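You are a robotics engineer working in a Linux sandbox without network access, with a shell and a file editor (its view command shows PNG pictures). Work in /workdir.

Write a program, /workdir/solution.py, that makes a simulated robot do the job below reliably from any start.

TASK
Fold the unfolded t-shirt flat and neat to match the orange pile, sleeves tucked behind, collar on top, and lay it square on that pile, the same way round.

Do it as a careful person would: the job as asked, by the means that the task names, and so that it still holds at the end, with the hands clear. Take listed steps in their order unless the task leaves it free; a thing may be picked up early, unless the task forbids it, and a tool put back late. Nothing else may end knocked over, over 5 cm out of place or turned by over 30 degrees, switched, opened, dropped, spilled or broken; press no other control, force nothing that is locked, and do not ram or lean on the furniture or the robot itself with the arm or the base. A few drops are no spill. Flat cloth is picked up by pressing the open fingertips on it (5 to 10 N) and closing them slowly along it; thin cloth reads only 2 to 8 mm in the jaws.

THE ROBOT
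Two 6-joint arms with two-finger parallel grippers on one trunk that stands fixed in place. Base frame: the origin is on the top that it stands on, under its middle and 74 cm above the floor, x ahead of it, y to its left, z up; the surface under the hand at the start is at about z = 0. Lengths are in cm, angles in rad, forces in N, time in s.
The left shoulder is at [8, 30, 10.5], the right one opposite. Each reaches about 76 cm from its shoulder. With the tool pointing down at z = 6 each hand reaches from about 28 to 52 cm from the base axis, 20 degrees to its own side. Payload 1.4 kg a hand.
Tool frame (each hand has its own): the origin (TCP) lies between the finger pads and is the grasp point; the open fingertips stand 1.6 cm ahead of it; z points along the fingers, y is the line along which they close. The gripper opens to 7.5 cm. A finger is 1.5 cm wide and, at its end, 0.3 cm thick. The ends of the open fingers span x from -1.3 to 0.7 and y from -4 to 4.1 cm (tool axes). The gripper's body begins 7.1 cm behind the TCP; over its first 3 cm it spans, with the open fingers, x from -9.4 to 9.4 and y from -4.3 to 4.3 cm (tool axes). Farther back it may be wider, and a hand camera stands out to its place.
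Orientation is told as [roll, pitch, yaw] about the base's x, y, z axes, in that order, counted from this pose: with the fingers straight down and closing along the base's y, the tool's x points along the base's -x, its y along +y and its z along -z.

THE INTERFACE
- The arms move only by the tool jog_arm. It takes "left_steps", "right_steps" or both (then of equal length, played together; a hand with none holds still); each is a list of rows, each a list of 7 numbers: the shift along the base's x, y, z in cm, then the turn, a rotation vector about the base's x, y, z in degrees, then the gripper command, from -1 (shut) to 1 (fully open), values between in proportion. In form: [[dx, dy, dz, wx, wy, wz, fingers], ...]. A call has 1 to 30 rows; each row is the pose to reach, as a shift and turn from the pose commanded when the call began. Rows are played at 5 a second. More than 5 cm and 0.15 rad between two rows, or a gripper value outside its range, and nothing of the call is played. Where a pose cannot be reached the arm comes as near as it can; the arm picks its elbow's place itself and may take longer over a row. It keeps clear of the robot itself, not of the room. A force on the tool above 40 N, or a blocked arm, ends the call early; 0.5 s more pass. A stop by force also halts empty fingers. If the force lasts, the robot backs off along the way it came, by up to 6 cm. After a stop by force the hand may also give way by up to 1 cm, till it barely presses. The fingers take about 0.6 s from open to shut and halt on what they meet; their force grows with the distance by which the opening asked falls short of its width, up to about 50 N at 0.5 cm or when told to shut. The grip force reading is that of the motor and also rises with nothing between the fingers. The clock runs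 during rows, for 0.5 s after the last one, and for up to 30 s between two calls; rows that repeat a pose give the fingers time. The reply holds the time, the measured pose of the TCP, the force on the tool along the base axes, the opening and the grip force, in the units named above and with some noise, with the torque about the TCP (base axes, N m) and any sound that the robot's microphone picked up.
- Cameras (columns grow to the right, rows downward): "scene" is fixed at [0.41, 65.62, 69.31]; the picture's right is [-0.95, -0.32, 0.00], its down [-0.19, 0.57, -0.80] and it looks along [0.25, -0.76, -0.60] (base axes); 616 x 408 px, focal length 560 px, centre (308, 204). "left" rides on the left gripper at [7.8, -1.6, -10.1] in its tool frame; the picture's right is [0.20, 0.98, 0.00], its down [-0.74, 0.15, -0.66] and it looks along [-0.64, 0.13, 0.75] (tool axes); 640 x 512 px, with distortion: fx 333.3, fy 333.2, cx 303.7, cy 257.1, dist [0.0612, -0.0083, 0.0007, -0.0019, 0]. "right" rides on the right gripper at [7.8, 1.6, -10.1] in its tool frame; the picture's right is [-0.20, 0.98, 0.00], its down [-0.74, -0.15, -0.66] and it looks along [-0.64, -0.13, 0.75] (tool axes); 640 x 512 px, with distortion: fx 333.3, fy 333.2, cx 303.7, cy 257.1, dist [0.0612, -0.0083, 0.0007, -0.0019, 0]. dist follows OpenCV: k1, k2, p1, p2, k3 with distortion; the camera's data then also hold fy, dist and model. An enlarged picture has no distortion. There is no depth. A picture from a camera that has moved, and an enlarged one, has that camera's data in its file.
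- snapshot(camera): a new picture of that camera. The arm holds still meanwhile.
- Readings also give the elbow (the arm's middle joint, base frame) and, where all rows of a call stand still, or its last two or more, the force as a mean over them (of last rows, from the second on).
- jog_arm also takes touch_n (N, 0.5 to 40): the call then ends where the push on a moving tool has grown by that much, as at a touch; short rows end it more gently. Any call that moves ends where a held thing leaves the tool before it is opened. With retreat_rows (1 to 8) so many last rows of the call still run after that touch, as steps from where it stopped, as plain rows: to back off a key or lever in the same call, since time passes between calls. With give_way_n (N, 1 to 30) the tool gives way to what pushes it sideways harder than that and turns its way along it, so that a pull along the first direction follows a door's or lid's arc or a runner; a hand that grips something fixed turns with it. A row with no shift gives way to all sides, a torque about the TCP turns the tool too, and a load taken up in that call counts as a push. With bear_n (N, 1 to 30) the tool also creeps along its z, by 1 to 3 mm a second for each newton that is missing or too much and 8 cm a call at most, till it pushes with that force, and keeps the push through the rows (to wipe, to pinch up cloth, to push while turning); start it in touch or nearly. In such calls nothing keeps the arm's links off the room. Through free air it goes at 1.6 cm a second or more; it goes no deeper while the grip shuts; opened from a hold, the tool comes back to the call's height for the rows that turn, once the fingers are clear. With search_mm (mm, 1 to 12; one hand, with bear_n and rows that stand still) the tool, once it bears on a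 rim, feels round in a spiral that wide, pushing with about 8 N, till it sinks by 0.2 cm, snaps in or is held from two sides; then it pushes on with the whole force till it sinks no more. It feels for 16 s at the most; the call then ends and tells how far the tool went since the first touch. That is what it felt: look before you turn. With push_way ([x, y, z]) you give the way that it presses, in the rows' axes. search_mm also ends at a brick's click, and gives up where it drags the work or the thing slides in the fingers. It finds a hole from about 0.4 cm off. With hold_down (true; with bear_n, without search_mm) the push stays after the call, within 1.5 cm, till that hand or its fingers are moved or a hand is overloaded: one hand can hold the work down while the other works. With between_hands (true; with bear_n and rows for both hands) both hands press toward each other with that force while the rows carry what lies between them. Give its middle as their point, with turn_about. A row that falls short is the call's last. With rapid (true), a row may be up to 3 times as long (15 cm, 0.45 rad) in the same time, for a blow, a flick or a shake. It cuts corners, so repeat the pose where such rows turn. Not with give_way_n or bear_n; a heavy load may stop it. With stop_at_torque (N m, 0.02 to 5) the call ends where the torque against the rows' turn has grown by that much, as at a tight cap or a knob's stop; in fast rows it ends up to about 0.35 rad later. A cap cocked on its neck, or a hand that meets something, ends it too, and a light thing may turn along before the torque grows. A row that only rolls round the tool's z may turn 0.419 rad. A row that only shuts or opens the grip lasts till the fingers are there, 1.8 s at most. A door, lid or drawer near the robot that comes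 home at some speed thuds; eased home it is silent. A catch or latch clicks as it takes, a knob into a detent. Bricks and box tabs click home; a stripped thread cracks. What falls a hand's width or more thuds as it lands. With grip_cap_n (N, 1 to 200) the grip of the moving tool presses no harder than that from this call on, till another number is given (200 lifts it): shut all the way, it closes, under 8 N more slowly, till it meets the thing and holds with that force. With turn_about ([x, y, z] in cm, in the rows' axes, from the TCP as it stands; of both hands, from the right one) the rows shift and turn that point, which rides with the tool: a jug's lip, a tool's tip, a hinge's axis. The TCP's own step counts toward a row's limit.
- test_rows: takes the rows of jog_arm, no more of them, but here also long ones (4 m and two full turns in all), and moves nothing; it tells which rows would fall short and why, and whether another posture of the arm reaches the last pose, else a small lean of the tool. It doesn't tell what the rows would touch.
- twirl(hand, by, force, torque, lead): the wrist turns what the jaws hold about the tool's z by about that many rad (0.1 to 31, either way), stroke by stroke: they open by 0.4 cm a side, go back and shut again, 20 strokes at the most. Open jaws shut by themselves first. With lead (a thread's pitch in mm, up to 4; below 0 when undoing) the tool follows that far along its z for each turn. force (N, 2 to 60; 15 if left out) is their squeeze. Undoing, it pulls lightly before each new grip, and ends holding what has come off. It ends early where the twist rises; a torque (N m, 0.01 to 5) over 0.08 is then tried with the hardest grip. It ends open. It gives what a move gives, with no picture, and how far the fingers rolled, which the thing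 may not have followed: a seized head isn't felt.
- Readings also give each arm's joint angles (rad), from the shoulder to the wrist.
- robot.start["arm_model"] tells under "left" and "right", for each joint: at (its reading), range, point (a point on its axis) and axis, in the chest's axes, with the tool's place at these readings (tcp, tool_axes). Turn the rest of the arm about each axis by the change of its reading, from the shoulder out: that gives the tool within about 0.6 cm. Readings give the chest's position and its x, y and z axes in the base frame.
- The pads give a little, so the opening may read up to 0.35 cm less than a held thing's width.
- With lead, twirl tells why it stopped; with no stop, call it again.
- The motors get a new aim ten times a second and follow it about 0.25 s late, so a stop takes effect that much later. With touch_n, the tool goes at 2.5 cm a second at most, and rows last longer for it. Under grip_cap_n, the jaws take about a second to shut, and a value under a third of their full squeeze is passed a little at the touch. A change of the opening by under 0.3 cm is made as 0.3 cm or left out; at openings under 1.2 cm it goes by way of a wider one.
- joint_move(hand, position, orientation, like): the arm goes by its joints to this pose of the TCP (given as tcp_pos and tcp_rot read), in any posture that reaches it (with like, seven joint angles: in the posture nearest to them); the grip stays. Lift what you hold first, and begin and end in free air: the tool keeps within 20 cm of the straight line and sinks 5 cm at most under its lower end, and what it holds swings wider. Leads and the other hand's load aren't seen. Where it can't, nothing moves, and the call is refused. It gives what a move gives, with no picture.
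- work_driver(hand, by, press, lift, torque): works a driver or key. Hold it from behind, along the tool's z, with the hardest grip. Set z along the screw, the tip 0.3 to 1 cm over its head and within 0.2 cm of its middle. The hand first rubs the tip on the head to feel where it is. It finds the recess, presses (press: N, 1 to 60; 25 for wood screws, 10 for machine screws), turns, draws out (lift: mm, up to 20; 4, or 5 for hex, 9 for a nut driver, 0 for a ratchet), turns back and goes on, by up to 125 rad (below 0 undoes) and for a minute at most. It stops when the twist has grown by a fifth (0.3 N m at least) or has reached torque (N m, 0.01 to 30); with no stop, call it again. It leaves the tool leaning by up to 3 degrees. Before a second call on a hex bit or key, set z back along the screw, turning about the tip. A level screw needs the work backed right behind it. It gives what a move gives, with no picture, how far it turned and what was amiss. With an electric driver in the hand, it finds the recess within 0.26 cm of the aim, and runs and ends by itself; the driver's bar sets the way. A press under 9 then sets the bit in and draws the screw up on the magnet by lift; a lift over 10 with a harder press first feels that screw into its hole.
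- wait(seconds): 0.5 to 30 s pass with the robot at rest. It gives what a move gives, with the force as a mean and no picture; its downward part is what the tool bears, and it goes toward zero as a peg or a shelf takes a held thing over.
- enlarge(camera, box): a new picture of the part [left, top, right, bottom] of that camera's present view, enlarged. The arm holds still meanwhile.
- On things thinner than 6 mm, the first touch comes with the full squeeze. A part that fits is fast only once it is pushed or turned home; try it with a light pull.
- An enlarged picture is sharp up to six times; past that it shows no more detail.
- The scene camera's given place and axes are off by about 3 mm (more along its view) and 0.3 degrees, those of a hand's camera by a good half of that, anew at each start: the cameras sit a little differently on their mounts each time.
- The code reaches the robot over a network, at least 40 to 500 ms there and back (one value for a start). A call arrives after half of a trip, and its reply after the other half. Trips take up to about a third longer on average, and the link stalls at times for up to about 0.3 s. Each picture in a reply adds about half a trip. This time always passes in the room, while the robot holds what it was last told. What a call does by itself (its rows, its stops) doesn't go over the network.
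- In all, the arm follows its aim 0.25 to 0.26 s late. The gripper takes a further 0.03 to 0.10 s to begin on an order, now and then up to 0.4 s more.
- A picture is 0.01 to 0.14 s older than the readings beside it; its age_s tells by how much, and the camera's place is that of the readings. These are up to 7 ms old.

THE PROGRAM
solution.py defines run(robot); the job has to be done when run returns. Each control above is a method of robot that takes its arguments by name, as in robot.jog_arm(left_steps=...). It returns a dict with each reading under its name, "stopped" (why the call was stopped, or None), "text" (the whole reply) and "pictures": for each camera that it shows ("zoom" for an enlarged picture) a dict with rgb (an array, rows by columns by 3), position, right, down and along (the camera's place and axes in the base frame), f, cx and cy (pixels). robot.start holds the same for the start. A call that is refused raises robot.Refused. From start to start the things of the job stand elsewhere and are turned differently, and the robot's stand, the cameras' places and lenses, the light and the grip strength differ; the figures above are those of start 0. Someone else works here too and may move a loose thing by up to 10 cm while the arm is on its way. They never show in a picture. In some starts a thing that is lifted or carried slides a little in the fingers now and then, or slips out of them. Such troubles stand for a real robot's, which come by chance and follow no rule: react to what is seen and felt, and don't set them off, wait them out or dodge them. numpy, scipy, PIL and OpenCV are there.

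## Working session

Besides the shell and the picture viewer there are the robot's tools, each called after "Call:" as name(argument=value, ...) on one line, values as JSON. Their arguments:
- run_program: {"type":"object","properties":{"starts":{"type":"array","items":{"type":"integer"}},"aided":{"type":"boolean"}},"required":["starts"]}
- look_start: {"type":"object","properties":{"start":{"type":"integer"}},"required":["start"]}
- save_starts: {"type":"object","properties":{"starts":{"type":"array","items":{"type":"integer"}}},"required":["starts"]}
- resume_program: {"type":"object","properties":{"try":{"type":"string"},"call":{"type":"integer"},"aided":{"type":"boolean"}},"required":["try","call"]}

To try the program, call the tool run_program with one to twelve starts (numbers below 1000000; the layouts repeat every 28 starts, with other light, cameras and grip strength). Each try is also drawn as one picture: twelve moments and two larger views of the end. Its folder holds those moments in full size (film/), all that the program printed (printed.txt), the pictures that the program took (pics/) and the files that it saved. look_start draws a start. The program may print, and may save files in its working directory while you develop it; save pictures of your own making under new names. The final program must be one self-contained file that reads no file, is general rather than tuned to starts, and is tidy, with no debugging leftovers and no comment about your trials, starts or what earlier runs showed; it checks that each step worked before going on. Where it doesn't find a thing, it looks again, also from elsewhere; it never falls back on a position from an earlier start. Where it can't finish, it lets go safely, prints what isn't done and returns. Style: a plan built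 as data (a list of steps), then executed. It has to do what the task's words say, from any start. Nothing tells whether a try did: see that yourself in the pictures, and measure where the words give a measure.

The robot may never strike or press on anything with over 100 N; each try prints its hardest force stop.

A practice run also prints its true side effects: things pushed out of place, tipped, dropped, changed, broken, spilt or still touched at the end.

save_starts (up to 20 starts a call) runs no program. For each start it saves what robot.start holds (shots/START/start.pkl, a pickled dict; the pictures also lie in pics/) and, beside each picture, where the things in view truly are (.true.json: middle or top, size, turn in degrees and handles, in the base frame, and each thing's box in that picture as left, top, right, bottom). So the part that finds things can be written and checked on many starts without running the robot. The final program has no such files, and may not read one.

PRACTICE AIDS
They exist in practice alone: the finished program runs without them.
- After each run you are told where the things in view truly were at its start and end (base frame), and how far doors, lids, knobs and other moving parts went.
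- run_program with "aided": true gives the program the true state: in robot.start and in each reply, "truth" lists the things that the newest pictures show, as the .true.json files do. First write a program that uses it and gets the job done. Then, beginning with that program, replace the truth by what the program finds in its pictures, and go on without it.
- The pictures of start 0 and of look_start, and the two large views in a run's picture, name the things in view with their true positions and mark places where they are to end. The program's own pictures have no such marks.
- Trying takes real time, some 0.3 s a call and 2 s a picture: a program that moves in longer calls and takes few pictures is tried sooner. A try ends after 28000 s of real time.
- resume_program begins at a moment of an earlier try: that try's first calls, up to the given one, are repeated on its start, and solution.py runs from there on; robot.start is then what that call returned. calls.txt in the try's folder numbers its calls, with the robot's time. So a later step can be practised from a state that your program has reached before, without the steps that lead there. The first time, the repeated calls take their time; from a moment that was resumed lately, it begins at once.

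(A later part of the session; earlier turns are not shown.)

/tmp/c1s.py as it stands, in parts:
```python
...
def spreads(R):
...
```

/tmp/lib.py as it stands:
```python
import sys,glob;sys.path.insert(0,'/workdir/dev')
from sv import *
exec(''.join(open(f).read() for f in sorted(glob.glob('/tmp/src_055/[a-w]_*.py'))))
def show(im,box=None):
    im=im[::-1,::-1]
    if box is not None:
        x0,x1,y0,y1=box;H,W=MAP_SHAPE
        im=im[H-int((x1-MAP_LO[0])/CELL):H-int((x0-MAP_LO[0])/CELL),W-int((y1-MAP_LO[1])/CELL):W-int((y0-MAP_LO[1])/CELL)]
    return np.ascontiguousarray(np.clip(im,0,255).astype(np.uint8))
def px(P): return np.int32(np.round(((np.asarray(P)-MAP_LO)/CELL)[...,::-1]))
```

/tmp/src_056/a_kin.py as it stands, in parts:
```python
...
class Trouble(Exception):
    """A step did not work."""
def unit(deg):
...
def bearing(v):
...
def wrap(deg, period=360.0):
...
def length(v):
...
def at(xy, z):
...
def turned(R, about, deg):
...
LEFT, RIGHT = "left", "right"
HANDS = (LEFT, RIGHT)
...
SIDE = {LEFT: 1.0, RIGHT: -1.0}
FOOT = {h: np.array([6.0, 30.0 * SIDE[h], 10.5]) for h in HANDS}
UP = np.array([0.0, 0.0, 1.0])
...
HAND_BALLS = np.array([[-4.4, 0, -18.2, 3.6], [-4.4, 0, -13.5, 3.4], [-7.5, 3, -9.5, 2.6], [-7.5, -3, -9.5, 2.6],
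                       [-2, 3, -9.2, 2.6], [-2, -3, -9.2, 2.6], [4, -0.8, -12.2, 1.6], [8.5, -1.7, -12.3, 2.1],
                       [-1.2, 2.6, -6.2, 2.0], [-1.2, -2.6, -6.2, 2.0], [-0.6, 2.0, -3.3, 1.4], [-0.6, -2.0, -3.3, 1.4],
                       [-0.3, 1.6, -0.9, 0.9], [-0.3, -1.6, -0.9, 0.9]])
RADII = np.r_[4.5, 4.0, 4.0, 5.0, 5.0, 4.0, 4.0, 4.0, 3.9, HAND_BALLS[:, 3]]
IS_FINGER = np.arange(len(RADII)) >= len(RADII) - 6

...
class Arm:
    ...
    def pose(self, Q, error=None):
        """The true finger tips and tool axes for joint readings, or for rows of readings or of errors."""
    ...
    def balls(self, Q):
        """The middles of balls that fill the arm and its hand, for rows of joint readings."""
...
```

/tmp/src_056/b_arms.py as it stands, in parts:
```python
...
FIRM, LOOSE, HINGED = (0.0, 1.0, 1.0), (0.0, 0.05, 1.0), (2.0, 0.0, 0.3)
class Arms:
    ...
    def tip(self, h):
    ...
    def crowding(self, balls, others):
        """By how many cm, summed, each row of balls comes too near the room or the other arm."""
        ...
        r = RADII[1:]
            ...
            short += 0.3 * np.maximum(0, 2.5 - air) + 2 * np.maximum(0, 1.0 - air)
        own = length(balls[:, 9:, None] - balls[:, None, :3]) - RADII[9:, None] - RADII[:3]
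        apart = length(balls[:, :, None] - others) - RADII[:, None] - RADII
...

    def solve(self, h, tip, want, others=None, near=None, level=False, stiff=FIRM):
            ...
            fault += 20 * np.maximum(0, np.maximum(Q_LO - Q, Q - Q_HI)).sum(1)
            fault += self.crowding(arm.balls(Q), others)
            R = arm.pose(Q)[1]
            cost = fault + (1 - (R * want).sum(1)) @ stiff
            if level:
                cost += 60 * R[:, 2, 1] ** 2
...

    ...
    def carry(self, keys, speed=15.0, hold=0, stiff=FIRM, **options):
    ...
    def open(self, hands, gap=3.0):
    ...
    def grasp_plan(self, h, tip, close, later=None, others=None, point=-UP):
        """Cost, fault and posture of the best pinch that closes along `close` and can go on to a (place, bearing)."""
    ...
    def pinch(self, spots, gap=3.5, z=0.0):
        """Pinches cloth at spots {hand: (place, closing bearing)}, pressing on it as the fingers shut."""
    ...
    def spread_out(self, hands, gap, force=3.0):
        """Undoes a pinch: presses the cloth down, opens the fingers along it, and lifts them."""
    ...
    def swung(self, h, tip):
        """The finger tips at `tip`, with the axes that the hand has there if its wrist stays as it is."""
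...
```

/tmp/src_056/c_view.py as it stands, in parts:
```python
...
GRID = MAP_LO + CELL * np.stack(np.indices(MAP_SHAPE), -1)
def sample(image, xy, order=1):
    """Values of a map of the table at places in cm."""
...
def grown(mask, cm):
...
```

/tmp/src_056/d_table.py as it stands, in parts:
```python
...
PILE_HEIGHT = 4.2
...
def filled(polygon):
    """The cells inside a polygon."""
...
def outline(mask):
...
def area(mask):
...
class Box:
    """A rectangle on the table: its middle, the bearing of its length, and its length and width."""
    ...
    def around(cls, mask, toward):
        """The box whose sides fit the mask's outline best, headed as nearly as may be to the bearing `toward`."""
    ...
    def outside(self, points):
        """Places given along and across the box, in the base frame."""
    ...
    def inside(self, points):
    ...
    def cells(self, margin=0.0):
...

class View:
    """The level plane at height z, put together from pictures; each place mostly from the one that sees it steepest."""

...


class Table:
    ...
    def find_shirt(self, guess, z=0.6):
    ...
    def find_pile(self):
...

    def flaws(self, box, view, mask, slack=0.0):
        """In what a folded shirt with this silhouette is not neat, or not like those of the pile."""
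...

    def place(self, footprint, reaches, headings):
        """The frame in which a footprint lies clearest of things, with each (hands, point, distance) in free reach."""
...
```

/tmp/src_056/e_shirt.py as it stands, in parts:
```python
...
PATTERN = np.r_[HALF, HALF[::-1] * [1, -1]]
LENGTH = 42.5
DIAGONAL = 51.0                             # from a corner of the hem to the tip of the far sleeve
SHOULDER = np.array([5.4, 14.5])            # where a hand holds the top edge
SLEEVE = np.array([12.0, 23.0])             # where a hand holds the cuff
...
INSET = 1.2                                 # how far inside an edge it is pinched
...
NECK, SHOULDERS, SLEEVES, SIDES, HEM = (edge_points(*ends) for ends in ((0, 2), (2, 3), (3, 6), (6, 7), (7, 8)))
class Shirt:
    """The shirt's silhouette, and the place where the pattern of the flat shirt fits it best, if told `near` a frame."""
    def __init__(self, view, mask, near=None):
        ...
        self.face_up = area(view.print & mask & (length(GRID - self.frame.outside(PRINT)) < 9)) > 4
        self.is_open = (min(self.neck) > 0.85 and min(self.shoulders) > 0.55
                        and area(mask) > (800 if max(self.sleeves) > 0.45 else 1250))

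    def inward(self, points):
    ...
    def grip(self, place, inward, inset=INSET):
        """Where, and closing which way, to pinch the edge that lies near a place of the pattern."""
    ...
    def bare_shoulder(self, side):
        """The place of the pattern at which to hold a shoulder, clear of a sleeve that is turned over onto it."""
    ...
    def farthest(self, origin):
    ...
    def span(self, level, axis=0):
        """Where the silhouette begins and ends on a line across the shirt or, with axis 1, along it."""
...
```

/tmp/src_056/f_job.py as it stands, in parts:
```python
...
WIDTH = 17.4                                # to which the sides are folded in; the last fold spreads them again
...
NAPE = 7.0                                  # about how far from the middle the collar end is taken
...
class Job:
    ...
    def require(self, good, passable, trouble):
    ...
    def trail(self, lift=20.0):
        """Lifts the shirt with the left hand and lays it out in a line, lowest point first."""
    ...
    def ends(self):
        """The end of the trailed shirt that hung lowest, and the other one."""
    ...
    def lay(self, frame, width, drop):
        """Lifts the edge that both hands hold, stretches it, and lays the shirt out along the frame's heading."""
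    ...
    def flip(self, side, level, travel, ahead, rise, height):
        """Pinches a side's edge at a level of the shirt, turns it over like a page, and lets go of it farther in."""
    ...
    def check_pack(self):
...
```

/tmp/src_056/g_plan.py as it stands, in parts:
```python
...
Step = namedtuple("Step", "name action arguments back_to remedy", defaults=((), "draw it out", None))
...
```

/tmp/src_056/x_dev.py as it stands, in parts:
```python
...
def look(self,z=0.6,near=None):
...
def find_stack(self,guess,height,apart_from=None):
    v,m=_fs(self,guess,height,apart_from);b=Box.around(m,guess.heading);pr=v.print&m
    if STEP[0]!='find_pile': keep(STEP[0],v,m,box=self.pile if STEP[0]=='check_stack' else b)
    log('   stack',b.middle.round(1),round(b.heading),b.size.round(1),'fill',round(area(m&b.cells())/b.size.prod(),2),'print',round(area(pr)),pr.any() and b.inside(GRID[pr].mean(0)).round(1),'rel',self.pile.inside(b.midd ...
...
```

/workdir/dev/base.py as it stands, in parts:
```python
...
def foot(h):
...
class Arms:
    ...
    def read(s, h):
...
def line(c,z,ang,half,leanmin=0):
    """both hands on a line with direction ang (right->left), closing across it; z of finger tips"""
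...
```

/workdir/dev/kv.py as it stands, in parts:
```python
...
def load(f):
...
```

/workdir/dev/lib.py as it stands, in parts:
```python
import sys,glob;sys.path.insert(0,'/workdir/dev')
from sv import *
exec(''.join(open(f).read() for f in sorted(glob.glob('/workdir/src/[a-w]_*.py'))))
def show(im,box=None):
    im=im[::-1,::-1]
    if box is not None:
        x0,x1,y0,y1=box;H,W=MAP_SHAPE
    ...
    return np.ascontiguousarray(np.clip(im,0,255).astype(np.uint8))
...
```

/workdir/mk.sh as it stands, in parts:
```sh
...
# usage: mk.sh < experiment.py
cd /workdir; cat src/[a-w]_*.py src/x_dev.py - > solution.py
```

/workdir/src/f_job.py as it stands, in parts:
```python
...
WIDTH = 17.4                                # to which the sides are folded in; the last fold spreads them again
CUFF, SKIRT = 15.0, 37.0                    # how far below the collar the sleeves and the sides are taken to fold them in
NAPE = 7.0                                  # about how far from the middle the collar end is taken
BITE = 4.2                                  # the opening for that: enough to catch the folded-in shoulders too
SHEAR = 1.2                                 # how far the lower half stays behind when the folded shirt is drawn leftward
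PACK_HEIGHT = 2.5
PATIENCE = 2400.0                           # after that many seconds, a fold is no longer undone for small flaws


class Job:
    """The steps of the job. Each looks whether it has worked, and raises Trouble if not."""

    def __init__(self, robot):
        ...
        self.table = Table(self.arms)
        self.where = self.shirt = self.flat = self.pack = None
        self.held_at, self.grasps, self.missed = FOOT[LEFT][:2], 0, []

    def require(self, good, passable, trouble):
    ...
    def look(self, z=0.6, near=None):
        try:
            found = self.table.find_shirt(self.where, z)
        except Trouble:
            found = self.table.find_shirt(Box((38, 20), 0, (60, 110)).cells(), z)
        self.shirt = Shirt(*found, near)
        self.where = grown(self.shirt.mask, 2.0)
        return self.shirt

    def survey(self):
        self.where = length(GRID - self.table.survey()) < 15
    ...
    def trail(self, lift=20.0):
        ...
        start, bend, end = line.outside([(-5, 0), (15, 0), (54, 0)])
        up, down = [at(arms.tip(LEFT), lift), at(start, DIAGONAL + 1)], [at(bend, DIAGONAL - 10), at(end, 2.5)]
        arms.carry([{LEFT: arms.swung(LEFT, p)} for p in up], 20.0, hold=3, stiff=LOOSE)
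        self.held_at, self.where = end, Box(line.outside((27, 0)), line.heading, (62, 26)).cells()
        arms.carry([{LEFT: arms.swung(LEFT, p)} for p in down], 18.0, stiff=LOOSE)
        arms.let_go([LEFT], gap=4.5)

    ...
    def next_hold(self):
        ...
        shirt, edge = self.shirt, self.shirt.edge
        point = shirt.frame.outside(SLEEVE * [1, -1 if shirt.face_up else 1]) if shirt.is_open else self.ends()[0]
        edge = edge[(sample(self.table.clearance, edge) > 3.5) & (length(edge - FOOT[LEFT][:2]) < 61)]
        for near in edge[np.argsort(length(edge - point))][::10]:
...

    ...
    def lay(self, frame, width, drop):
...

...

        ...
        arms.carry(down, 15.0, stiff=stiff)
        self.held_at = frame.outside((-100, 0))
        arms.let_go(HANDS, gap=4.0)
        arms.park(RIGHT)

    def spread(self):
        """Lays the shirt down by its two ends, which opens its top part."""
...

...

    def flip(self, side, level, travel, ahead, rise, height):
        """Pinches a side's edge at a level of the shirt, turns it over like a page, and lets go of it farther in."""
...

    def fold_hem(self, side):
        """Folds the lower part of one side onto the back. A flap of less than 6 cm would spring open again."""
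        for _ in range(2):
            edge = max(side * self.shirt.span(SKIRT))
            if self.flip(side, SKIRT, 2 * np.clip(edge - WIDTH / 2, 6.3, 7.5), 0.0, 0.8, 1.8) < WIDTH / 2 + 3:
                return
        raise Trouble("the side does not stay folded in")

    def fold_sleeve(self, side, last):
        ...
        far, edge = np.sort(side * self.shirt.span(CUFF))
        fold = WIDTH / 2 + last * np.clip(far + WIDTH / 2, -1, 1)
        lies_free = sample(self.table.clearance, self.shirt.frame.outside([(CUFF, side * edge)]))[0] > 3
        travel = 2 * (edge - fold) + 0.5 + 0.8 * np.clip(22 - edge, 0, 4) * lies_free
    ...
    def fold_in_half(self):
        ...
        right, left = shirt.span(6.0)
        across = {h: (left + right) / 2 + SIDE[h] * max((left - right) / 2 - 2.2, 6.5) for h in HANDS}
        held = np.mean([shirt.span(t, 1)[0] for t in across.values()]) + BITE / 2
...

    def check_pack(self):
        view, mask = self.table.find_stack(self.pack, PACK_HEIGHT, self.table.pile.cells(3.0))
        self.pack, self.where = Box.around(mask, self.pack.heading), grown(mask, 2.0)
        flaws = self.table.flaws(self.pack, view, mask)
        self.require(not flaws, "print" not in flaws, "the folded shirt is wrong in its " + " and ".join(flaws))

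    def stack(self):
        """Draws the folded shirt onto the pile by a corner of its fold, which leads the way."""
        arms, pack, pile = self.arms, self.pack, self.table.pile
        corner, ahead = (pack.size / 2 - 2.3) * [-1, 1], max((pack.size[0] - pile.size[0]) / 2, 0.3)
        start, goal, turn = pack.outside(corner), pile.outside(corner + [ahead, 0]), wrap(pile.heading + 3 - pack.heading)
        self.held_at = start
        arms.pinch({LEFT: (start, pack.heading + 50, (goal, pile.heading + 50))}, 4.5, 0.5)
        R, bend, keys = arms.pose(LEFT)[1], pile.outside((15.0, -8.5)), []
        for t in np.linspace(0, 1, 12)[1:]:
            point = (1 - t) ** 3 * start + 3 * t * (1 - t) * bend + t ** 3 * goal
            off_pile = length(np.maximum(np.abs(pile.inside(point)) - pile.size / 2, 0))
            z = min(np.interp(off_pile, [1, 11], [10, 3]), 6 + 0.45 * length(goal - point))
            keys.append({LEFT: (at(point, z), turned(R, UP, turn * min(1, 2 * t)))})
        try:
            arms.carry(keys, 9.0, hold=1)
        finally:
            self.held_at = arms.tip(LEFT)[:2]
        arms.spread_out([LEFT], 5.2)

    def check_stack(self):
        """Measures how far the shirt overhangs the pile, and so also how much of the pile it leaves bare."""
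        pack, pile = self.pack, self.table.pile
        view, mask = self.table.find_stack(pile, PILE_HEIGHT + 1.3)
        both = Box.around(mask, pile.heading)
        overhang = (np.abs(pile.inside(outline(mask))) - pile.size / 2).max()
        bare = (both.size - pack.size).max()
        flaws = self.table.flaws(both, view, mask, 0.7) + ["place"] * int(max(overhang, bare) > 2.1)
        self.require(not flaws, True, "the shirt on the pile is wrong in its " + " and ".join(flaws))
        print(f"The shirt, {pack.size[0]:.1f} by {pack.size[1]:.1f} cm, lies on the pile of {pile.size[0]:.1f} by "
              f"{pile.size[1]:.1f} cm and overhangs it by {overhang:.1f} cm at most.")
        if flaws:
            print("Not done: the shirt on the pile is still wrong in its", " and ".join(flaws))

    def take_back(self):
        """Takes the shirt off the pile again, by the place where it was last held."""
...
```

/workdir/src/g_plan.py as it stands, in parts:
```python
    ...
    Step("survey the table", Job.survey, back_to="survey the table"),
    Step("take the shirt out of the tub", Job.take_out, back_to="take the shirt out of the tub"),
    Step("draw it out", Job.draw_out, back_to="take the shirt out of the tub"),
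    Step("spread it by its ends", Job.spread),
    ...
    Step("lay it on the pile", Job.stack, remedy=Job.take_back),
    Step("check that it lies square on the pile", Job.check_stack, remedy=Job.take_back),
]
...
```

View /tmp/m.png

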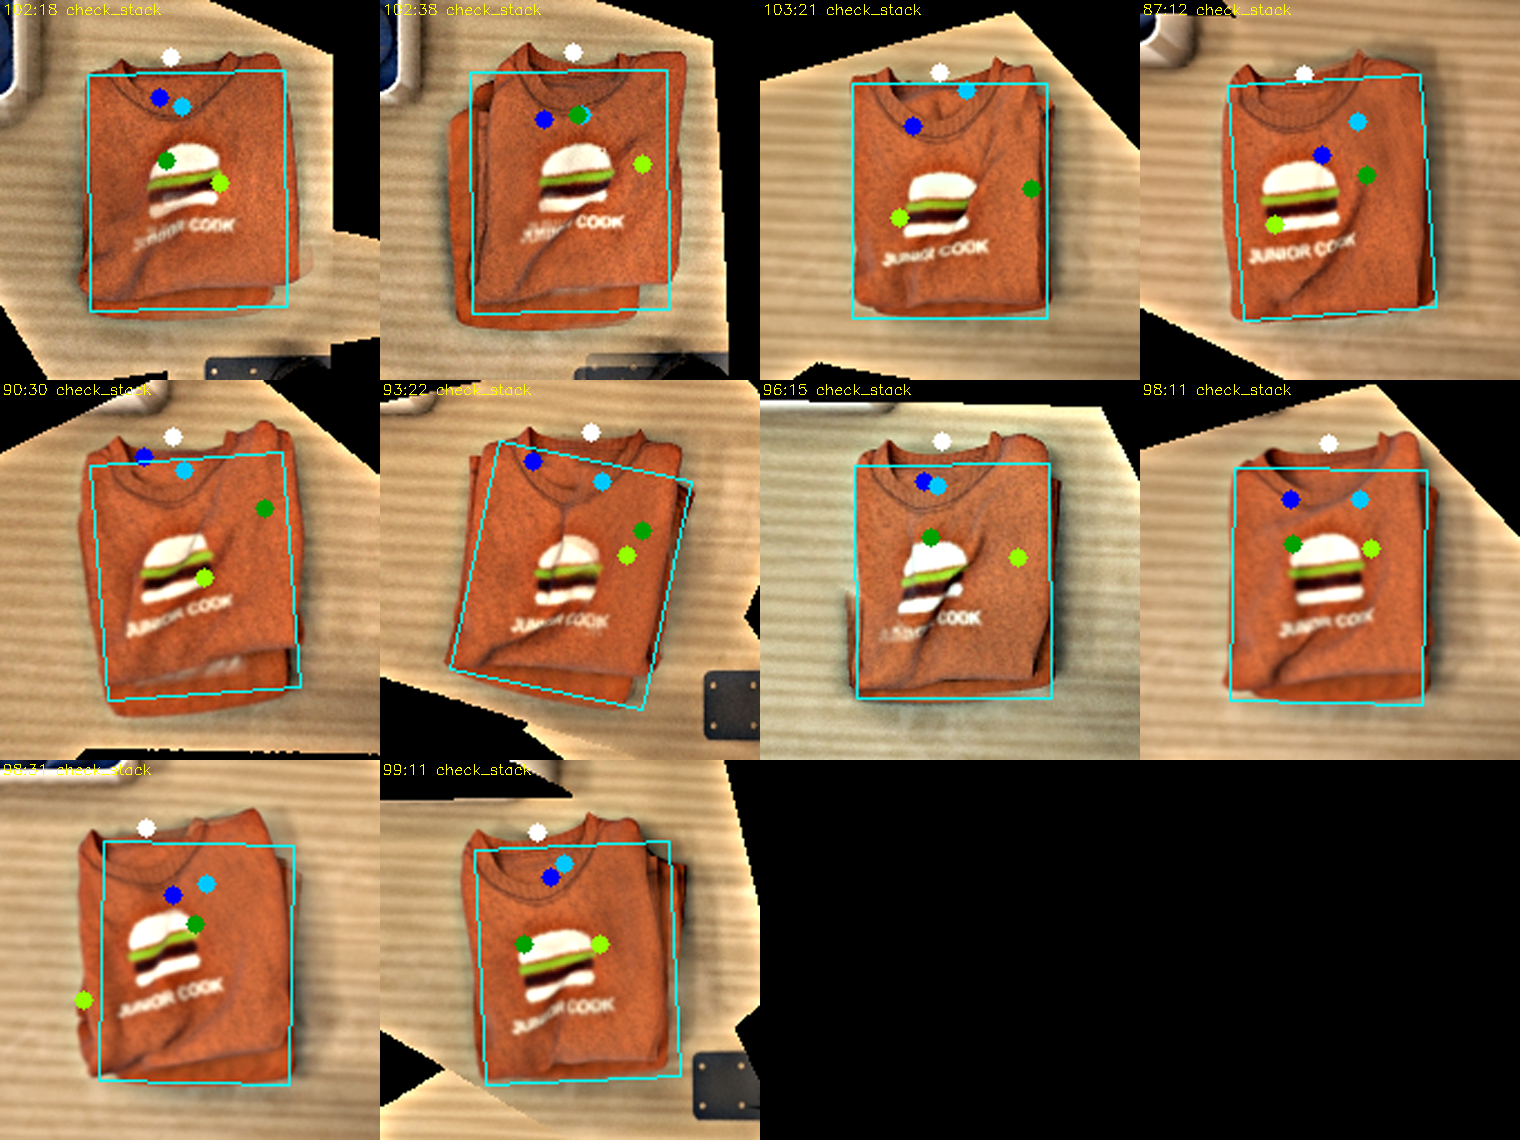

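```bash
cd /workdir; A=$(grep -H "KEEP.*check_pack" runs/056*/log.txt | sed -E 's/runs.056_start([0-9]+).log.txt: +KEEP ([0-9]+).*/056:\1:\2/' | tr '\n' ' '); python dev/kp.py 5 320 $A; python - <<'E'
import sys,glob;sys.path.insert(0,'/workdir/dev')
from kv import *
for f in sorted(glob.glob('/workdir/runs/056*/view*.pkl')):
    d=load(f)
    if d['tag'] in('check_pack','check_stack'):
        t=d['truth']['orange t-shirt'];print(d['name'],d['tag'],{k:v for k,v in t.items() if k in('size','centre','yaw','top_z')})
print(d['truth']['orange t-shirt']); print([ (k,v) for k,v in d['truth'].items() if 'pile' in k or 'fold' in k])
E
```

```text
056/102:17 check_pack {'centre': [44.5, 2.7, 1.5], 'top_z': 4.6}
056/102:18 check_stack {'centre': [27.3, 41.4, 5.5], 'top_z': 8.3}
056/102:37 check_pack {'centre': [44.5, 0.8, 1.4], 'top_z': 4.1}
056/102:38 check_stack {'centre': [27.3, 40.4, 5.4], 'top_z': 8.2}
056/103:20 check_pack {'centre': [48.1, 27.6, 1.7], 'top_z': 6.0}
056/103:21 check_stack {'centre': [18.1, 72.8, 5.7], 'top_z': 8.4}
056/87:11 check_pack {'centre': [48.7, 27.0, 1.5], 'top_z': 4.6}
056/87:12 check_stack {'centre': [21.3, 62.0, 5.6], 'top_z': 8.1}
056/87:34 check_pack {'centre': [47.2, 27.9, 1.7], 'top_z': 5.4}
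056/90:29 check_pack {'centre': [51.3, 25.3, 1.5], 'top_z': 4.1}
056/90:30 check_stack {'centre': [20.4, 72.2, 5.6], 'top_z': 8.4}
056/92:14 check_pack {'centre': [53.0, 27.1, 1.6], 'top_z': 5.0}
056/92:35 check_pack {'centre': [53.8, 27.4, 1.7], 'top_z': 5.5}
056/93:21 check_pack {'centre': [49.8, 20.3, 1.3], 'top_z': 3.9}
056/93:22 check_stack {'centre': [19.8, 53.1, 5.4], 'top_z': 8.0}
056/95:22 check_pack {'centre': [55.0, 21.3, 1.6], 'top_z': 4.8}
056/96:14 check_pack {'centre': [49.7, 27.4, 1.5], 'top_z': 4.8}
056/96:15 check_stack {'centre': [19.0, 68.8, 5.6], 'top_z': 8.5}
056/98:10 check_pack {'centre': [53.3, 22.9, 1.5], 'top_z': 4.0}
056/98:11 check_stack {'centre': [19.0, 70.4, 5.5], 'top_z': 7.8}
056/98:30 check_pack {'centre': [54.1, 23.5, 1.4], 'top_z': 4.6}
056/98:31 check_stack {'centre': [18.5, 71.9, 5.5], 'top_z': 8.6}
056/99:10 check_pack {'centre': [46.8, 14.6, 1.6], 'top_z': 4.5}
056/99:11 check_stack {'centre': [19.4, 52.2, 5.6], 'top_z': 8.4}
{'name': 'orange t-shirt', 'centre': [20.2, 40.3, 5.6], 'corners': [[10.3, 43.9, 4.6], [17.5, 33.0, 3.7], [27.2, 36.9, 0.1], [26.8, 48.5, 5.1]], 'top_z': 12.3, 'own_corners': [[22.5, 41.8, 3.2], [16.6, 45.1, 4.3], [19.4, 36.8, 0.6], [22.0, 36.8, 4.8]], 'lies_open': 0.15, 'neck': [22.9, 42.5, 4.3]}
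[('folded orange t-shirt', {'name': 'folded orange t-shirt', 'centre': [20.1, 51.9, 1.0], 'size': [18.9, 22.9, 2.1], 'yaw': -92.0, 'tilt': 0, 'foot_top_z': [-0.2, 2.2]})]
```

View /tmp/m.png

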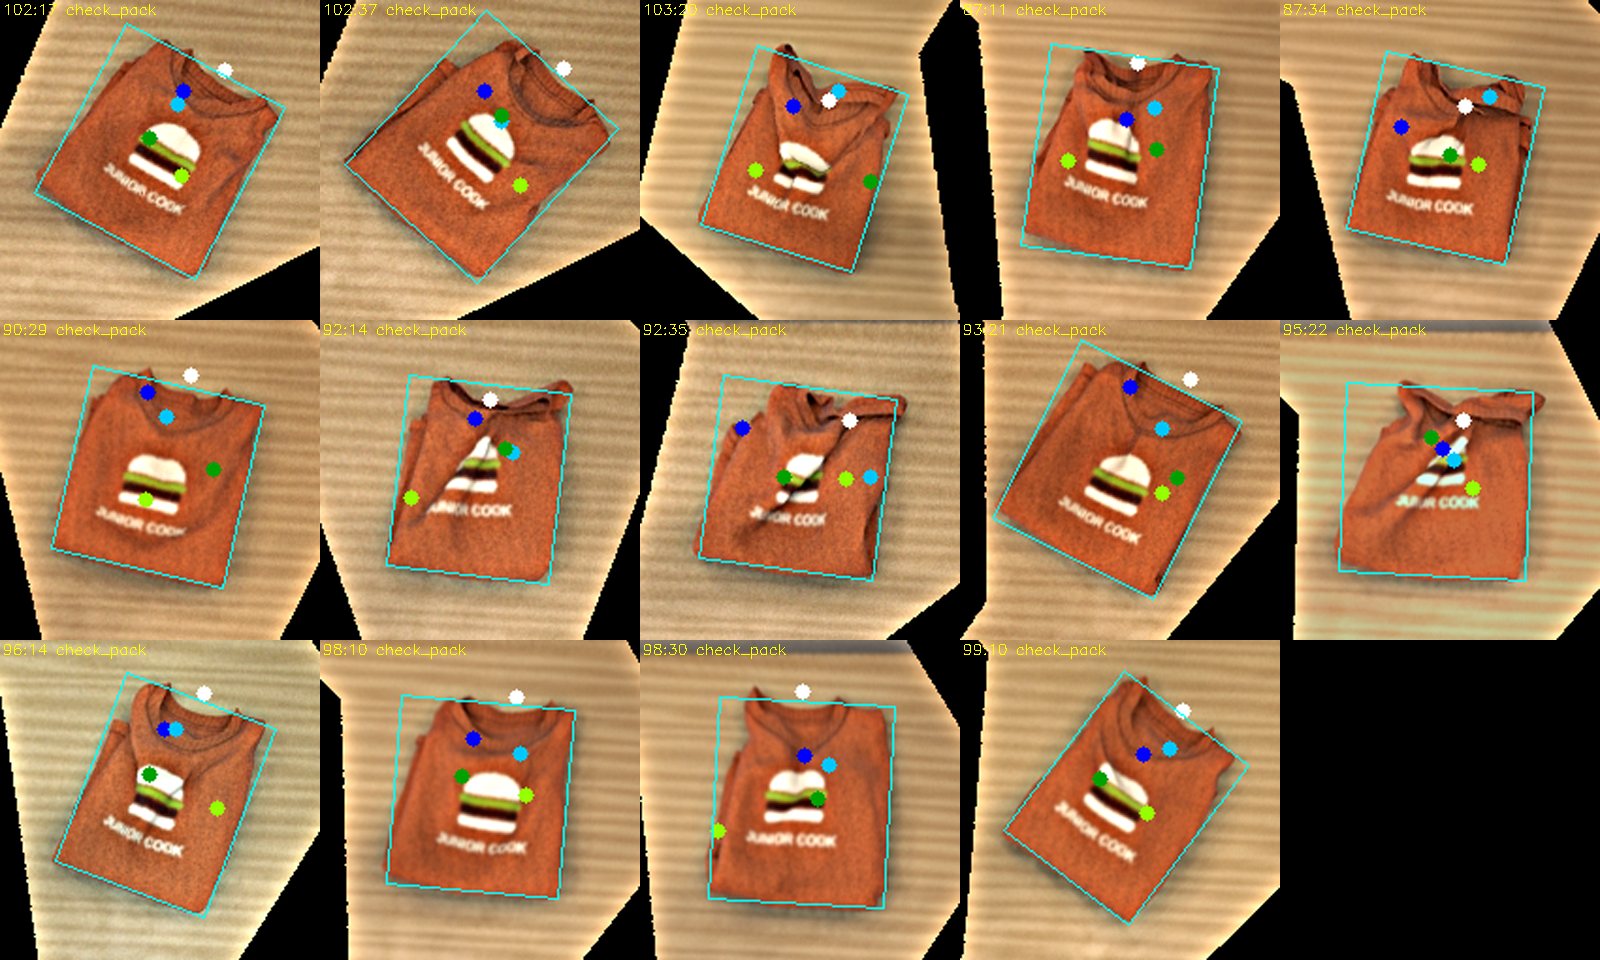

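```bash
cd /workdir; python - <<'E'
import re
def sub(f,a,b,n=1):
    s=open(f).read();assert s.count(a)>=1,(f,a);assert n==0 or s.count(a)==n,(f,a,s.count(a));open(f,'w').write(s.replace(a,b))
B='src/b_arms.py';D='src/d_table.py';E='src/e_shirt.py';F='src/f_job.py';G='src/g_plan.py'
# kinematics
sub(B,"""            fault += self.crowding(arm.balls(Q), others)
            R = arm.pose(Q)[1]
            cost = fault + (1 - (R * want).sum(1)) @ stiff
""","""            balls, R = arm.balls(Q), arm.pose(Q)[1]
            fault += self.crowding(balls, others)
            # A nearly straight elbow, or a wrist right above the shoulder, is hard to steer.
            cost = tip[2] / 15 * np.maximum(0, 0.8 - Q[:, 2]) ** 2
            cost += 0.03 * np.maximum(0, 7 - length(balls[:, WRIST, :2] - arm.foot[:2])) ** 2
            cost += fault + (1 - (R * want).sum(1)) @ stiff
""")
sub(B,"balls[:, 9:, None] - balls[:, None, :3]) - RADII[9:, None]","balls[:, WRIST:, None] - balls[:, None, :3]) - RADII[WRIST:, None]")
sub('src/a_kin.py',"IS_FINGER = np","WRIST = len(RADII) - len(HAND_BALLS)\nIS_FINGER = np")
# shirt
sub(E,"""        self.is_open = (min(self.neck) > 0.85 and min(self.shoulders) > 0.55
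                        and area(mask) > (800 if max(self.sleeves) > 0.45 else 1250))
""","""        signs = np.array([min(self.neck), min(self.shoulders), max(self.sleeves)])
        self.is_flat = area(mask) > 1280 and max(self.neck) > 0.8 and min(self.shoulders) > 0.4
        self.is_open = self.is_flat or (area(mask) > 600 and signs.min() > 0.4 and signs.sum() > 1.9)
""")
# job
sub(F,"""        self.held_at, self.grasps, self.missed = FOOT[LEFT][:2], 0, []
""","""        self.held_at, self.trailed, self.grasps, self.missed = FOOT[LEFT][:2], False, 0, []
""")
sub(F,"""        try:
            found = self.table.find_shirt(self.where, z)
        except Trouble:
            found = self.table.find_shirt(Box((38, 20), 0, (60, 110)).cells(), z)
        self.shirt = Shirt(*found, near)
        self.where = grown(self.shirt.mask, 2.0)
        return self.shirt
""","""        \"\"\"Finds the shirt where it was left, or anywhere on the table. If it is nowhere, it may be on the pile.\"\"\"
        for guess in (self.where, Box((38, 20), 0, (60, 110)).cells()):
            with suppress(Trouble):
                self.shirt = Shirt(*self.table.find_shirt(guess, z), near)
                self.where = grown(self.shirt.mask, 2.0)
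                return self.shirt
        self.held_at = self.table.pile.outside(self.arms.rng.uniform(-5, 5, 2))
        raise Trouble("the shirt is not in sight")
""")
sub(F,"""        up, down = [at(arms.tip(LEFT), lift), at(start, DIAGONAL + 1)], [at(bend, DIAGONAL - 10), at(end, 2.5)]
        arms.carry([{LEFT: arms.swung(LEFT, p)} for p in up], 20.0, hold=3, stiff=LOOSE)
        self.held_at, self.where = end, Box(line.outside((27, 0)), line.heading, (62, 26)).cells()
""","""        foot, here = FOOT[LEFT][:2], arms.tip(LEFT)[:2]
        midway = (here + start) / 2 - foot
        up = [at(here, lift), at(foot + midway * max(1, 32 / length(midway)), (lift + DIAGONAL) / 2), at(start, DIAGONAL + 1)]
        down = [at(bend, DIAGONAL - 10), at(end, 2.5)]
        self.held_at, self.trailed = end, True
        arms.carry([{LEFT: arms.swung(LEFT, p)} for p in up], 20.0, hold=3, stiff=LOOSE)
        self.where = Box(line.outside((27, 0)), line.heading, (62, 26)).cells()
""")
sub(F,"""        point = shirt.frame.outside(SLEEVE * [1, -1 if shirt.face_up else 1]) if shirt.is_open else self.ends()[0]
""","""        point = self.ends()[0]
        if shirt.is_open and not self.trailed:
            point = shirt.frame.outside(SLEEVE * [1, -1 if shirt.face_up else 1])
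""")
sub(F,"""        self.held_at = frame.outside((-100, 0))
        arms.let_go""","""        self.held_at, self.trailed = frame.outside((-100, 0)), False
        arms.let_go""")
s=open(F).read();a=s.index("    def spread(self):");b=s.index("    def flip(self")
s=s[:a]+'''    def stretch(self, ends, frame):
        """Takes the shirt by two of its ends and lays it out along the frame."""
        spots = {h: self.shirt.tip(p) for h, p in zip((RIGHT, LEFT), sorted(ends, key=lambda p: p[1]))}
        if sample(self.table.clearance, np.array([place for place, _ in spots.values()])).min() < 3.5:
            raise Trouble("an end of the shirt does not lie clear on the table")
        self.arms.pinch(spots, 4.0)
        self.where = Box(frame.outside((13, 0)), frame.heading, (38, 58)).cells()
        self.lay(frame, length(spots[LEFT][0] - spots[RIGHT][0]), 30.0)
        return self.look()

    def spread(self):
        """Lays the shirt down by a sleeve and the far corner of the hem, which opens its top part."""
        frame = self.table.place([(0, -27), (0, 0), (0, 27), (15, -18), (15, 18), (29, -12), (29, 0), (29, 12)],
                                 [([RIGHT], (1, 24), 56), ([LEFT], (1, 24), 60), ([LEFT], (1, -24), 56),
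                                  ([LEFT], (28, -8), 56), ([RIGHT], (28, 8), 56)], range(165, 196, 5))
        shirt = self.stretch(self.ends(), frame)
        held_by_sleeves = area(shirt.mask & Box(frame.outside((21, 0)), frame.heading, (2, 60)).cells()) > 2 * 29.5
        if held_by_sleeves and not shirt.is_open:
            sleeve, corner = (shirt.farthest(frame.outside(origin)) for origin in ((0, -100), (-100, 70)))
            shirt = self.stretch((sleeve, corner), frame)
        if not shirt.is_open:
            self.held_at = frame.outside((-100, 60 if area(shirt.view.print & shirt.mask) > 4 else -60))
            raise Trouble("the shirt did not fall open")
        if shirt.face_up:
            raise Trouble("the shirt lies face up")

    def lay_flat(self):
        """Holds the shirt up by its shoulders and lays it face down, with the collar toward the robot."""
        frame = self.table.place(np.concatenate([part[0].reshape(-1, 2)[::3] for part in (NECK, SLEEVES, SIDES, HEM)]),
                                 [([RIGHT], (2, -NAPE), 58), ([LEFT], (2, NAPE), 58), ([LEFT], SHOULDER, 58),
                                  ([RIGHT], SHOULDER * [1, -1], 60), ([RIGHT], (LENGTH, -SHOULDER[1]), 70),
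                                  ([RIGHT], (30, -NAPE), 67), ([LEFT], (SKIRT, 15), 58), (HANDS, (SKIRT, -15), 58)],
                                 range(-35, 16, 5))
        held = SHOULDER[0] + INSET
        for passes in range(4):
            places = {h: SHOULDER * [1, SIDE[h]] if passes else self.shirt.bare_shoulder(SIDE[h]) for h in HANDS}
            self.arms.pinch({h: (*self.shirt.grip(p, 0, 1.4), (frame.outside(p), frame.heading))
                             for h, p in places.items()}, 3.2)
            width = max(length(self.arms.tip(LEFT) - self.arms.tip(RIGHT)), length(places[LEFT] - places[RIGHT]) - 0.7)
            middle = (held, (places[LEFT] + places[RIGHT])[1] / 2)
            self.where = grown(filled(frame.outside(PATTERN)), 2.0)
            self.lay(Box(frame.outside(middle), frame.heading, (0, 0)), width + 0.8, LENGTH - held)
            shirt = self.look(near=frame)
            if shirt.face_up or area(shirt.mask) < 950 or min(shirt.shoulders) < 0.4:
                raise Trouble("the shirt does not lie open and face down")
            self.flat = shirt.frame
            body = filled(shirt.frame.outside(PATTERN)) & (shirt.frame.inside(GRID)[..., 0] > 19)
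            missing, sleeve = area(body & ~grown(shirt.mask, 2.0)), np.abs(shirt.span(CUFF - 2)).min()
            if shirt.is_flat and missing < 12 and sleeve > 17.3:
                return
        self.require(False, shirt.is_open and missing < 40, "the shirt does not lie flat")

'''+s[b:]
a=s.index("    def check_pack(self):")
s=s[:a]+'''    def check_pack(self):
        view, mask = self.table.find_stack(self.pack, PACK_HEIGHT, self.table.pile.cells(3.0))
        self.pack, self.where = Pack(view, mask, self.pack.heading), grown(mask, 2.0)
        pack, larger = self.pack, self.pack.size - self.table.pile.size
        flaws = failed(size=(larger > (-2.2, -1.2)).all() and larger.max() < 2.3, shape=pack.fill > 0.86 and pack.jut < 2.0,
                       print=abs(pack.emblem[1]) < 2.0 and pack.collar_end > 10.0)
        self.require(not flaws, pack.jut < 3.0, f"the folded shirt is wrong in its {flaws}")

    def stack(self):
        """Draws the folded shirt onto the pile by a corner of its fold, which leads the way."""
        arms, pack, pile = self.arms, self.pack, self.table.pile
        corner, turn = (pack.size / 2 - 2.3) * [-1, 1], wrap(pile.heading + 3 - pack.heading)
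        start, goal = pack.outside(corner), pile.outside((1.2 - pile.size[0] / 2, corner[1]))
        self.held_at = start
        arms.pinch({LEFT: (start, pack.heading + CORNER, (goal, pile.heading + CORNER))}, 4.5, 0.5)
        R, bend, keys = arms.pose(LEFT)[1], pile.outside((15.0, -8.5)), []
        for t in np.linspace(0, 1, 12)[1:]:
            point = (1 - t) ** 3 * start + 3 * t * (1 - t) * bend + t ** 3 * goal
            off_pile = length(np.maximum(np.abs(pile.inside(point)) - pile.size / 2, 0))
            z = min(np.interp(off_pile, [1, 11], [10, 3]), 6 + 0.45 * length(goal - point))
            keys.append({LEFT: (at(point, z), turned(R, UP, turn * min(1, 2 * t)))})
        try:
            arms.carry(keys, 9.0, hold=1)
        finally:
            self.held_at = arms.tip(LEFT)[:2]
        arms.spread_out([LEFT], 5.2)

    def look_at_stack(self):
        """The outline of the pile with the shirt on it, and how much of the pile shows behind the shirt's fold."""
        pile = self.table.pile
        self.both = Pack(*self.table.find_stack(pile, PILE_HEIGHT + 1.3), pile.heading)
        self.held_at = self.both.middle
        return self.both.fold_end - self.pack.fold_end

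    def square_up(self):
        """Pulls the shirt back by its fold if it has stopped short of the pile's edge."""
        arms, pile = self.arms, self.table.pile
        for pulls_left in (2, 1, 0):
            bare = self.look_at_stack()
            if not (1.5 < bare < 6.0 and pulls_left):
                return
            for aside in (0, 2, 4, 6):
                start = self.both.outside((bare + 2.3 - self.both.size[0] / 2, aside))
                goal = start - (bare + 0.3) * unit(pile.heading)
                if arms.grasp_plan(LEFT, at(goal, PILE_HEIGHT + 1.7), pile.heading)[1] < 0.7:
                    break
            arms.pinch({LEFT: (start, pile.heading)}, 4.0, PILE_HEIGHT + 0.5)
            R = arms.pose(LEFT)[1]
            arms.carry([{LEFT: (at(p, z), R)} for p, z in ((start, 7.0), (goal, 6.5))], 5.0, hold=1)
            arms.spread_out([LEFT], 4.6)

    def check_stack(self):
        """Measures how far the shirt overhangs the pile, and how much of the pile it leaves bare."""
        both, pack, pile = self.both, self.pack, self.table.pile
        edge = pile.inside(both.edge)
        back, right, front, left = np.r_[-edge.min(0), edge.max(0)] - np.tile(pile.size / 2, 2)
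        bare = max(both.fold_end - pack.fold_end, both.size[1] - pack.size[1])
        flaws = failed(size=(both.size - pile.size < (3.4, 2.6)).all(), shape=both.fill > 0.89 and both.jut < 2.0,
                       collar=(both if front > 0.8 else pack).collar_end > 10.8, print=abs(both.emblem[1]) < 2.0,
                       place=max(back, right, left, bare) < 2.1 and front < 3.0)
        self.require(not flaws, True, f"the shirt on the pile is wrong in its {flaws}")
        print(f"The shirt lies on the pile of {pile.size[0]:.1f} by {pile.size[1]:.1f} cm; together they measure "
              f"{both.size[0]:.1f} by {both.size[1]:.1f} cm, and {max(bare, 0):.1f} cm of the pile show at most.")
        if flaws:
            print(f"Not done: the shirt on the pile is still wrong in its {flaws}")

    def take_back(self):
        """Takes the shirt off the pile again, if that is where it was left."""
        pile = self.table.pile
        if (np.abs(pile.inside(self.held_at)) < pile.size / 2 + 4).all():
            self.arms.pinch({LEFT: (self.held_at, 90 + bearing(self.held_at - FOOT[LEFT][:2]))}, 4.5, PILE_HEIGHT + 0.5)
            self.trail(45.0)
            self.table.find_pile()
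'''
open(F,'w').write(s)
sub(F,"self.where = self.shirt = self.flat = self.pack = None","self.where = self.shirt = self.flat = self.pack = self.both = None")
sub(F,"""SHEAR = 1.2 ""","""SHEAR = 1.0 """)
sub(F,"""PACK_HEIGHT = 2.5
""","""CORNER = 57.0                               # the bearing along which the corner of the fold is pinched
PACK_HEIGHT = 2.5
""")
sub(F,"""CUFF, SKIRT =""","""BIAS = 0.8                                  # how far to the left of the collar the middle of that width lies
CUFF, SKIRT =""")
sub(F,"""class Job:
""",'''def failed(**checks):
    return " and ".join(name for name, good in checks.items() if not good)


class Job:
''')
sub(F,"""        for _ in range(2):
            edge = max(side * self.shirt.span(SKIRT))
            if self.flip(side, SKIRT, 2 * np.clip(edge - WIDTH / 2, 6.3, 7.5), 0.0, 0.8, 1.8) < WIDTH / 2 + 3:
""","""        fold = WIDTH / 2 + side * BIAS
        for _ in range(2):
            edge = max(side * self.shirt.span(SKIRT))
            if self.flip(side, SKIRT, 2 * np.clip(edge - fold, 6.3, 8.0), 0.0, 0.8, 1.8) < fold + 3:
""")
sub(F,"""        fold = WIDTH / 2 + last * np.clip(far + WIDTH / 2, -1, 1)
""","""        fold = WIDTH / 2 + side * BIAS
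        fold += last * np.clip(far + WIDTH - fold, -1, 1)
""")
sub(F,"(left - right) / 2 - 2.2, 6.5)","(left - right) / 2 - 1.5, 6.8)")
s=open(D).read();a=s.index("    def flaws(self");b=s.index("    def place(self, footprint")
s=s[:a]+s[b:]
s=s.replace('''class View:
''','''class Pack(Box):
    """The box around a folded shirt or a stack of them, how well they fill it, and where the print on top lies in it."""

    def __init__(self, view, mask, toward):
        box = Box.around(mask, toward)
        super().__init__(box.middle, box.heading, box.size)
        if area(view.print & mask) < 12:
            raise Trouble("the print does not show on top")
        self.edge, self.emblem = outline(mask), self.inside(GRID[view.print & mask]).mean(0)
        self.fill = area(mask & self.cells()) / self.size.prod()
        self.jut = (np.abs(self.inside(self.edge)) - self.size / 2).max()
        self.fold_end, self.collar_end = self.size[0] / 2 + self.emblem[0] * np.array([1, -1])


class View:
''')
open(D,'w').write(s)
sub(G,'''Job.take_out, back_to="take the shirt out of the tub"),''','''Job.take_out, back_to="take the shirt out of the tub", remedy=Job.take_back),''')
sub(G,'''Job.draw_out, back_to="take the shirt out of the tub"),''','''Job.draw_out, back_to="take the shirt out of the tub", remedy=Job.take_back),''')
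sub(G,'''    Step("check that it lies square''','''    Step("pull it to the pile's edge", Job.square_up, remedy=Job.take_back),
    Step("check that it lies square''')
sub('src/x_dev.py',"STEP[0]=='check_stack'","STEP[0]=='square_up'")
E
cat > /tmp/c2.py <<'E'
import sys;sys.path.insert(0,'/tmp')
from c1s import *
class V: pass
for R in sys.argv[1:]:
  for r,n,fr,v,fit,d in spreads(R):
    t=d['truth']['orange t-shirt'];vv=V();vv.print=d['print'];s=Shirt(vv,d['mask'])
    C=np.array(t['own_corners'])[:,:2];err=length(s.frame.middle-t['neck'][:2])
    w=area(s.mask & Box(fr.outside((21, 0)), fr.heading, (2, 60)).cells())/2
    extra=''
    if w>29.5 and not s.is_open:
        e=[s.farthest(fr.outside(o)) for o in ((0,-100),(-100,70))];extra='T '+str([('HhSs'[np.argmin(length(C-p))],round(length(C-p).min(),1)) for p in e])+f' {length(e[0]-e[1]):.0f}'
    if s.is_open and 'open True' not in fit or w>27 or (not s.is_open and err<3): print(r[-12:].split('start')[1].rjust(3),n,'open',s.is_open,'was','open True' in fit,'up',s.face_up,f'neckerr {err:.1f} w {w:.1f}',np.round([min(s.neck),min(s.shoulders),max(s.sleeves)],2),extra)
E
python /tmp/c2.py 056 055
```

```text
100 4 open True was False up False neckerr 0.5 w 21.1 [0.77 0.74 0.66] 
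100 25 open True was False up False neckerr 1.1 w 28.8 [0.78 0.84 0.77] 
102 4 open True was False up False neckerr 1.7 w 26.0 [0.96 0.54 0.51] 
102 7 open True was False up True neckerr 2.2 w 28.1 [0.56 0.68 0.7 ] 
103 4 open False was False up False neckerr 17.7 w 33.7 [0.79 0.34 0.13] T [('S', np.float64(0.5)), ('H', np.float64(0.5))] 49
103 8 open False was False up False neckerr 1.7 w 13.7 [0.96 0.26 0.37] 
103 14 open True was True up False neckerr 1.7 w 27.0 [0.97 0.94 0.67] 
108 4 open False was False up False neckerr 17.3 w 34.4 [0.89 0.44 0.08] T [('S', np.float64(0.2)), ('H', np.float64(1.4))] 47
108 13 open False was False up False neckerr 17.5 w 32.7 [0.87 0.51 0.12] T [('s', np.float64(1.3)), ('h', np.float64(0.5))] 48
108 19 open True was False up False neckerr 1.7 w 15.6 [0.98 0.46 0.74] 
108 22 open True was False up False neckerr 6.3 w 0.0 [0.86 0.81 0.6 ] 
108 25 open True was False up False neckerr 1.5 w 9.6 [0.96 0.6  0.8 ] 
108 28 open True was False up False neckerr 3.5 w 9.0 [0.97 0.41 0.66] 
108 31 open True was False up False neckerr 1.6 w 0.0 [0.99 0.96 0.74] 
 87 16 open False was False up False neckerr 10.9 w 34.8 [0.96 0.35 0.01] T [('s', np.float64(0.7)), ('h', np.float64(2.6))] 46
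 87 19 open True was False up False neckerr 1.4 w 16.0 [0.99 0.44 0.53] 
 90 4 open False was False up False neckerr 19.8 w 30.8 [0.85 0.36 0.09] T [('S', np.float64(0.4)), ('H', np.float64(0.9))] 45
 90 14 open True was True up True neckerr 2.0 w 27.5 [0.98 0.95 0.64] 
 92 5 open True was True up True neckerr 1.9 w 30.9 [0.98 0.94 0.69] 
 92 8 open True was True up False neckerr 1.5 w 27.1 [0.98 0.78 0.56] 
 92 23 open True was False up False neckerr 2.2 w 24.3 [0.55 0.76 0.67] 
 92 26 open True was False up False neckerr 2.3 w 1.4 [0.95 0.72 0.84] 
 93 9 open True was True up True neckerr 1.7 w 32.4 [0.99 0.83 0.68] 
 93 12 open False was False up True neckerr 20.0 w 34.8 [0.77 0.33 0.09] T [('S', np.float64(2.5)), ('H', np.float64(0.7))] 47
 93 29 open True was False up False neckerr 2.4 w 14.6 [0.96 0.42 0.61] 
 93 32 open True was False up False neckerr 1.6 w 0.0 [0.98 0.88 0.79] 
 95 12 open True was False up False neckerr 1.7 w 26.8 [0.81 0.71 0.54] 
 95 25 open True was False up True neckerr 1.9 w 3.0 [0.84 0.7  0.52] 
 96 30 open True was False up True neckerr 2.6 w 25.8 [0.97 0.45 0.75] 
 98 4 open True was True up False neckerr 1.9 w 28.8 [0.98 0.91 0.78] 
 98 15 open False was False up False neckerr 11.7 w 34.9 [0.95 0.37 0.  ] T [('s', np.float64(2.0)), ('h', np.float64(0.5))] 48
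 99 4 open True was True up False neckerr 1.8 w 29.8 [0.99 0.93 0.79] 
 56 8 open False was False up False neckerr 17.4 w 33.2 [0.79 0.38 0.07] T [('S', np.float64(1.6)), ('H', np.float64(2.3))] 47
 56 14 open True was False up False neckerr 1.4 w 5.9 [0.99 0.74 0.55] 
 56 25 open False was False up False neckerr 17.5 w 35.0 [0.83 0.39 0.1 ] T [('S', np.float64(1.4)), ('H', np.float64(2.1))] 48
 56 29 open True was True up True neckerr 1.1 w 27.8 [0.98 0.92 0.54] 
 57 6 open True was True up False neckerr 1.7 w 30.5 [0.99 0.94 0.78] 
 58 4 open True was True up False neckerr 1.4 w 30.9 [0.98 0.75 0.7 ] 
 60 12 open False was False up False neckerr 20.8 w 34.2 [0.89 0.45 0.08] T [('s', np.float64(1.8)), ('h', np.float64(0.7))] 50
 60 23 open True was False up True neckerr 1.9 w 15.9 [0.95 0.81 0.59] 
 60 26 open True was True up False neckerr 2.5 w 28.7 [0.96 0.92 0.6 ] 
 61 4 open False was False up False neckerr 22.6 w 30.2 [0.74 0.57 0.24] T [('S', np.float64(2.3)), ('H', np.float64(3.9))] 45
 61 8 open True was False up True neckerr 0.8 w 27.6 [0.57 0.76 0.66] 
 61 12 open True was True up True neckerr 1.3 w 27.8 [0.95 0.94 0.81] 
 61 15 open True was True up False neckerr 1.6 w 27.7 [0.99 0.92 0.71] 
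 63 11 open True was True up True neckerr 1.0 w 28.6 [0.89 0.82 0.71] 
 63 14 open True was True up False neckerr 1.7 w 29.1 [0.97 0.88 0.7 ] 
 63 27 open True was True up True neckerr 0.9 w 29.4 [0.99 0.84 0.75] 
 66 5 open True was True up True neckerr 1.7 w 30.8 [0.96 0.91 0.79] 
 66 19 open True was True up True neckerr 1.6 w 30.5 [0.98 0.81 0.68] 
 66 22 open False was False up False neckerr 23.6 w 35.6 [0.75 0.59 0.27] T [('S', np.float64(1.4)), ('H', np.float64(1.6))] 52
 69 4 open True was True up False neckerr 2.1 w 28.6 [0.96 0.82 0.82] 
 69 21 open False was False up False neckerr 18.6 w 32.8 [0.78 0.53 0.06] T [('S', np.float64(1.0)), ('H', np.float64(1.3))] 49
 69 25 open True was True up True neckerr 2.3 w 29.2 [0.97 0.96 0.75] 
 69 28 open False was False up False neckerr 2.1 w 11.1 [0.98 0.85 0.3 ] 
 69 31 open False was False up False neckerr 17.9 w 33.9 [0.85 0.4  0.1 ] T [('S', np.float64(0.9)), ('H', np.float64(1.9))] 49
 76 4 open True was True up False neckerr 2.0 w 30.1 [0.98 0.92 0.71] 
 76 16 open True was False up True neckerr 15.9 w 11.7 [0.88 0.71 0.68] 
 76 19 open False was False up False neckerr 10.2 w 36.1 [0.96 0.3  0.04] T [('s', np.float64(1.1)), ('h', np.float64(1.0))] 49
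 76 23 open True was True up False neckerr 2.3 w 28.3 [0.96 0.93 0.75] 
 79 5 open False was False up True neckerr 1.0 w 28.3 [0.35 0.81 0.75] 
 79 8 open True was True up True neckerr 2.0 w 30.8 [0.98 0.74 0.44] 
 79 11 open True was False up False neckerr 1.3 w 29.3 [0.83 0.56 0.83] 
 79 14 open False was False up False neckerr 18.3 w 29.9 [0.82 0.67 0.05] T [('S', np.float64(0.9)), ('H', np.float64(0.8))] 47
 79 17 open True was True up False neckerr 1.2 w 31.6 [0.93 0.65 0.78] 
 79 30 open True was True up True neckerr 0.8 w 28.8 [0.98 0.82 0.65] 
 82 6 open True was True up False neckerr 1.4 w 27.6 [0.98 0.94 0.8 ] 
```

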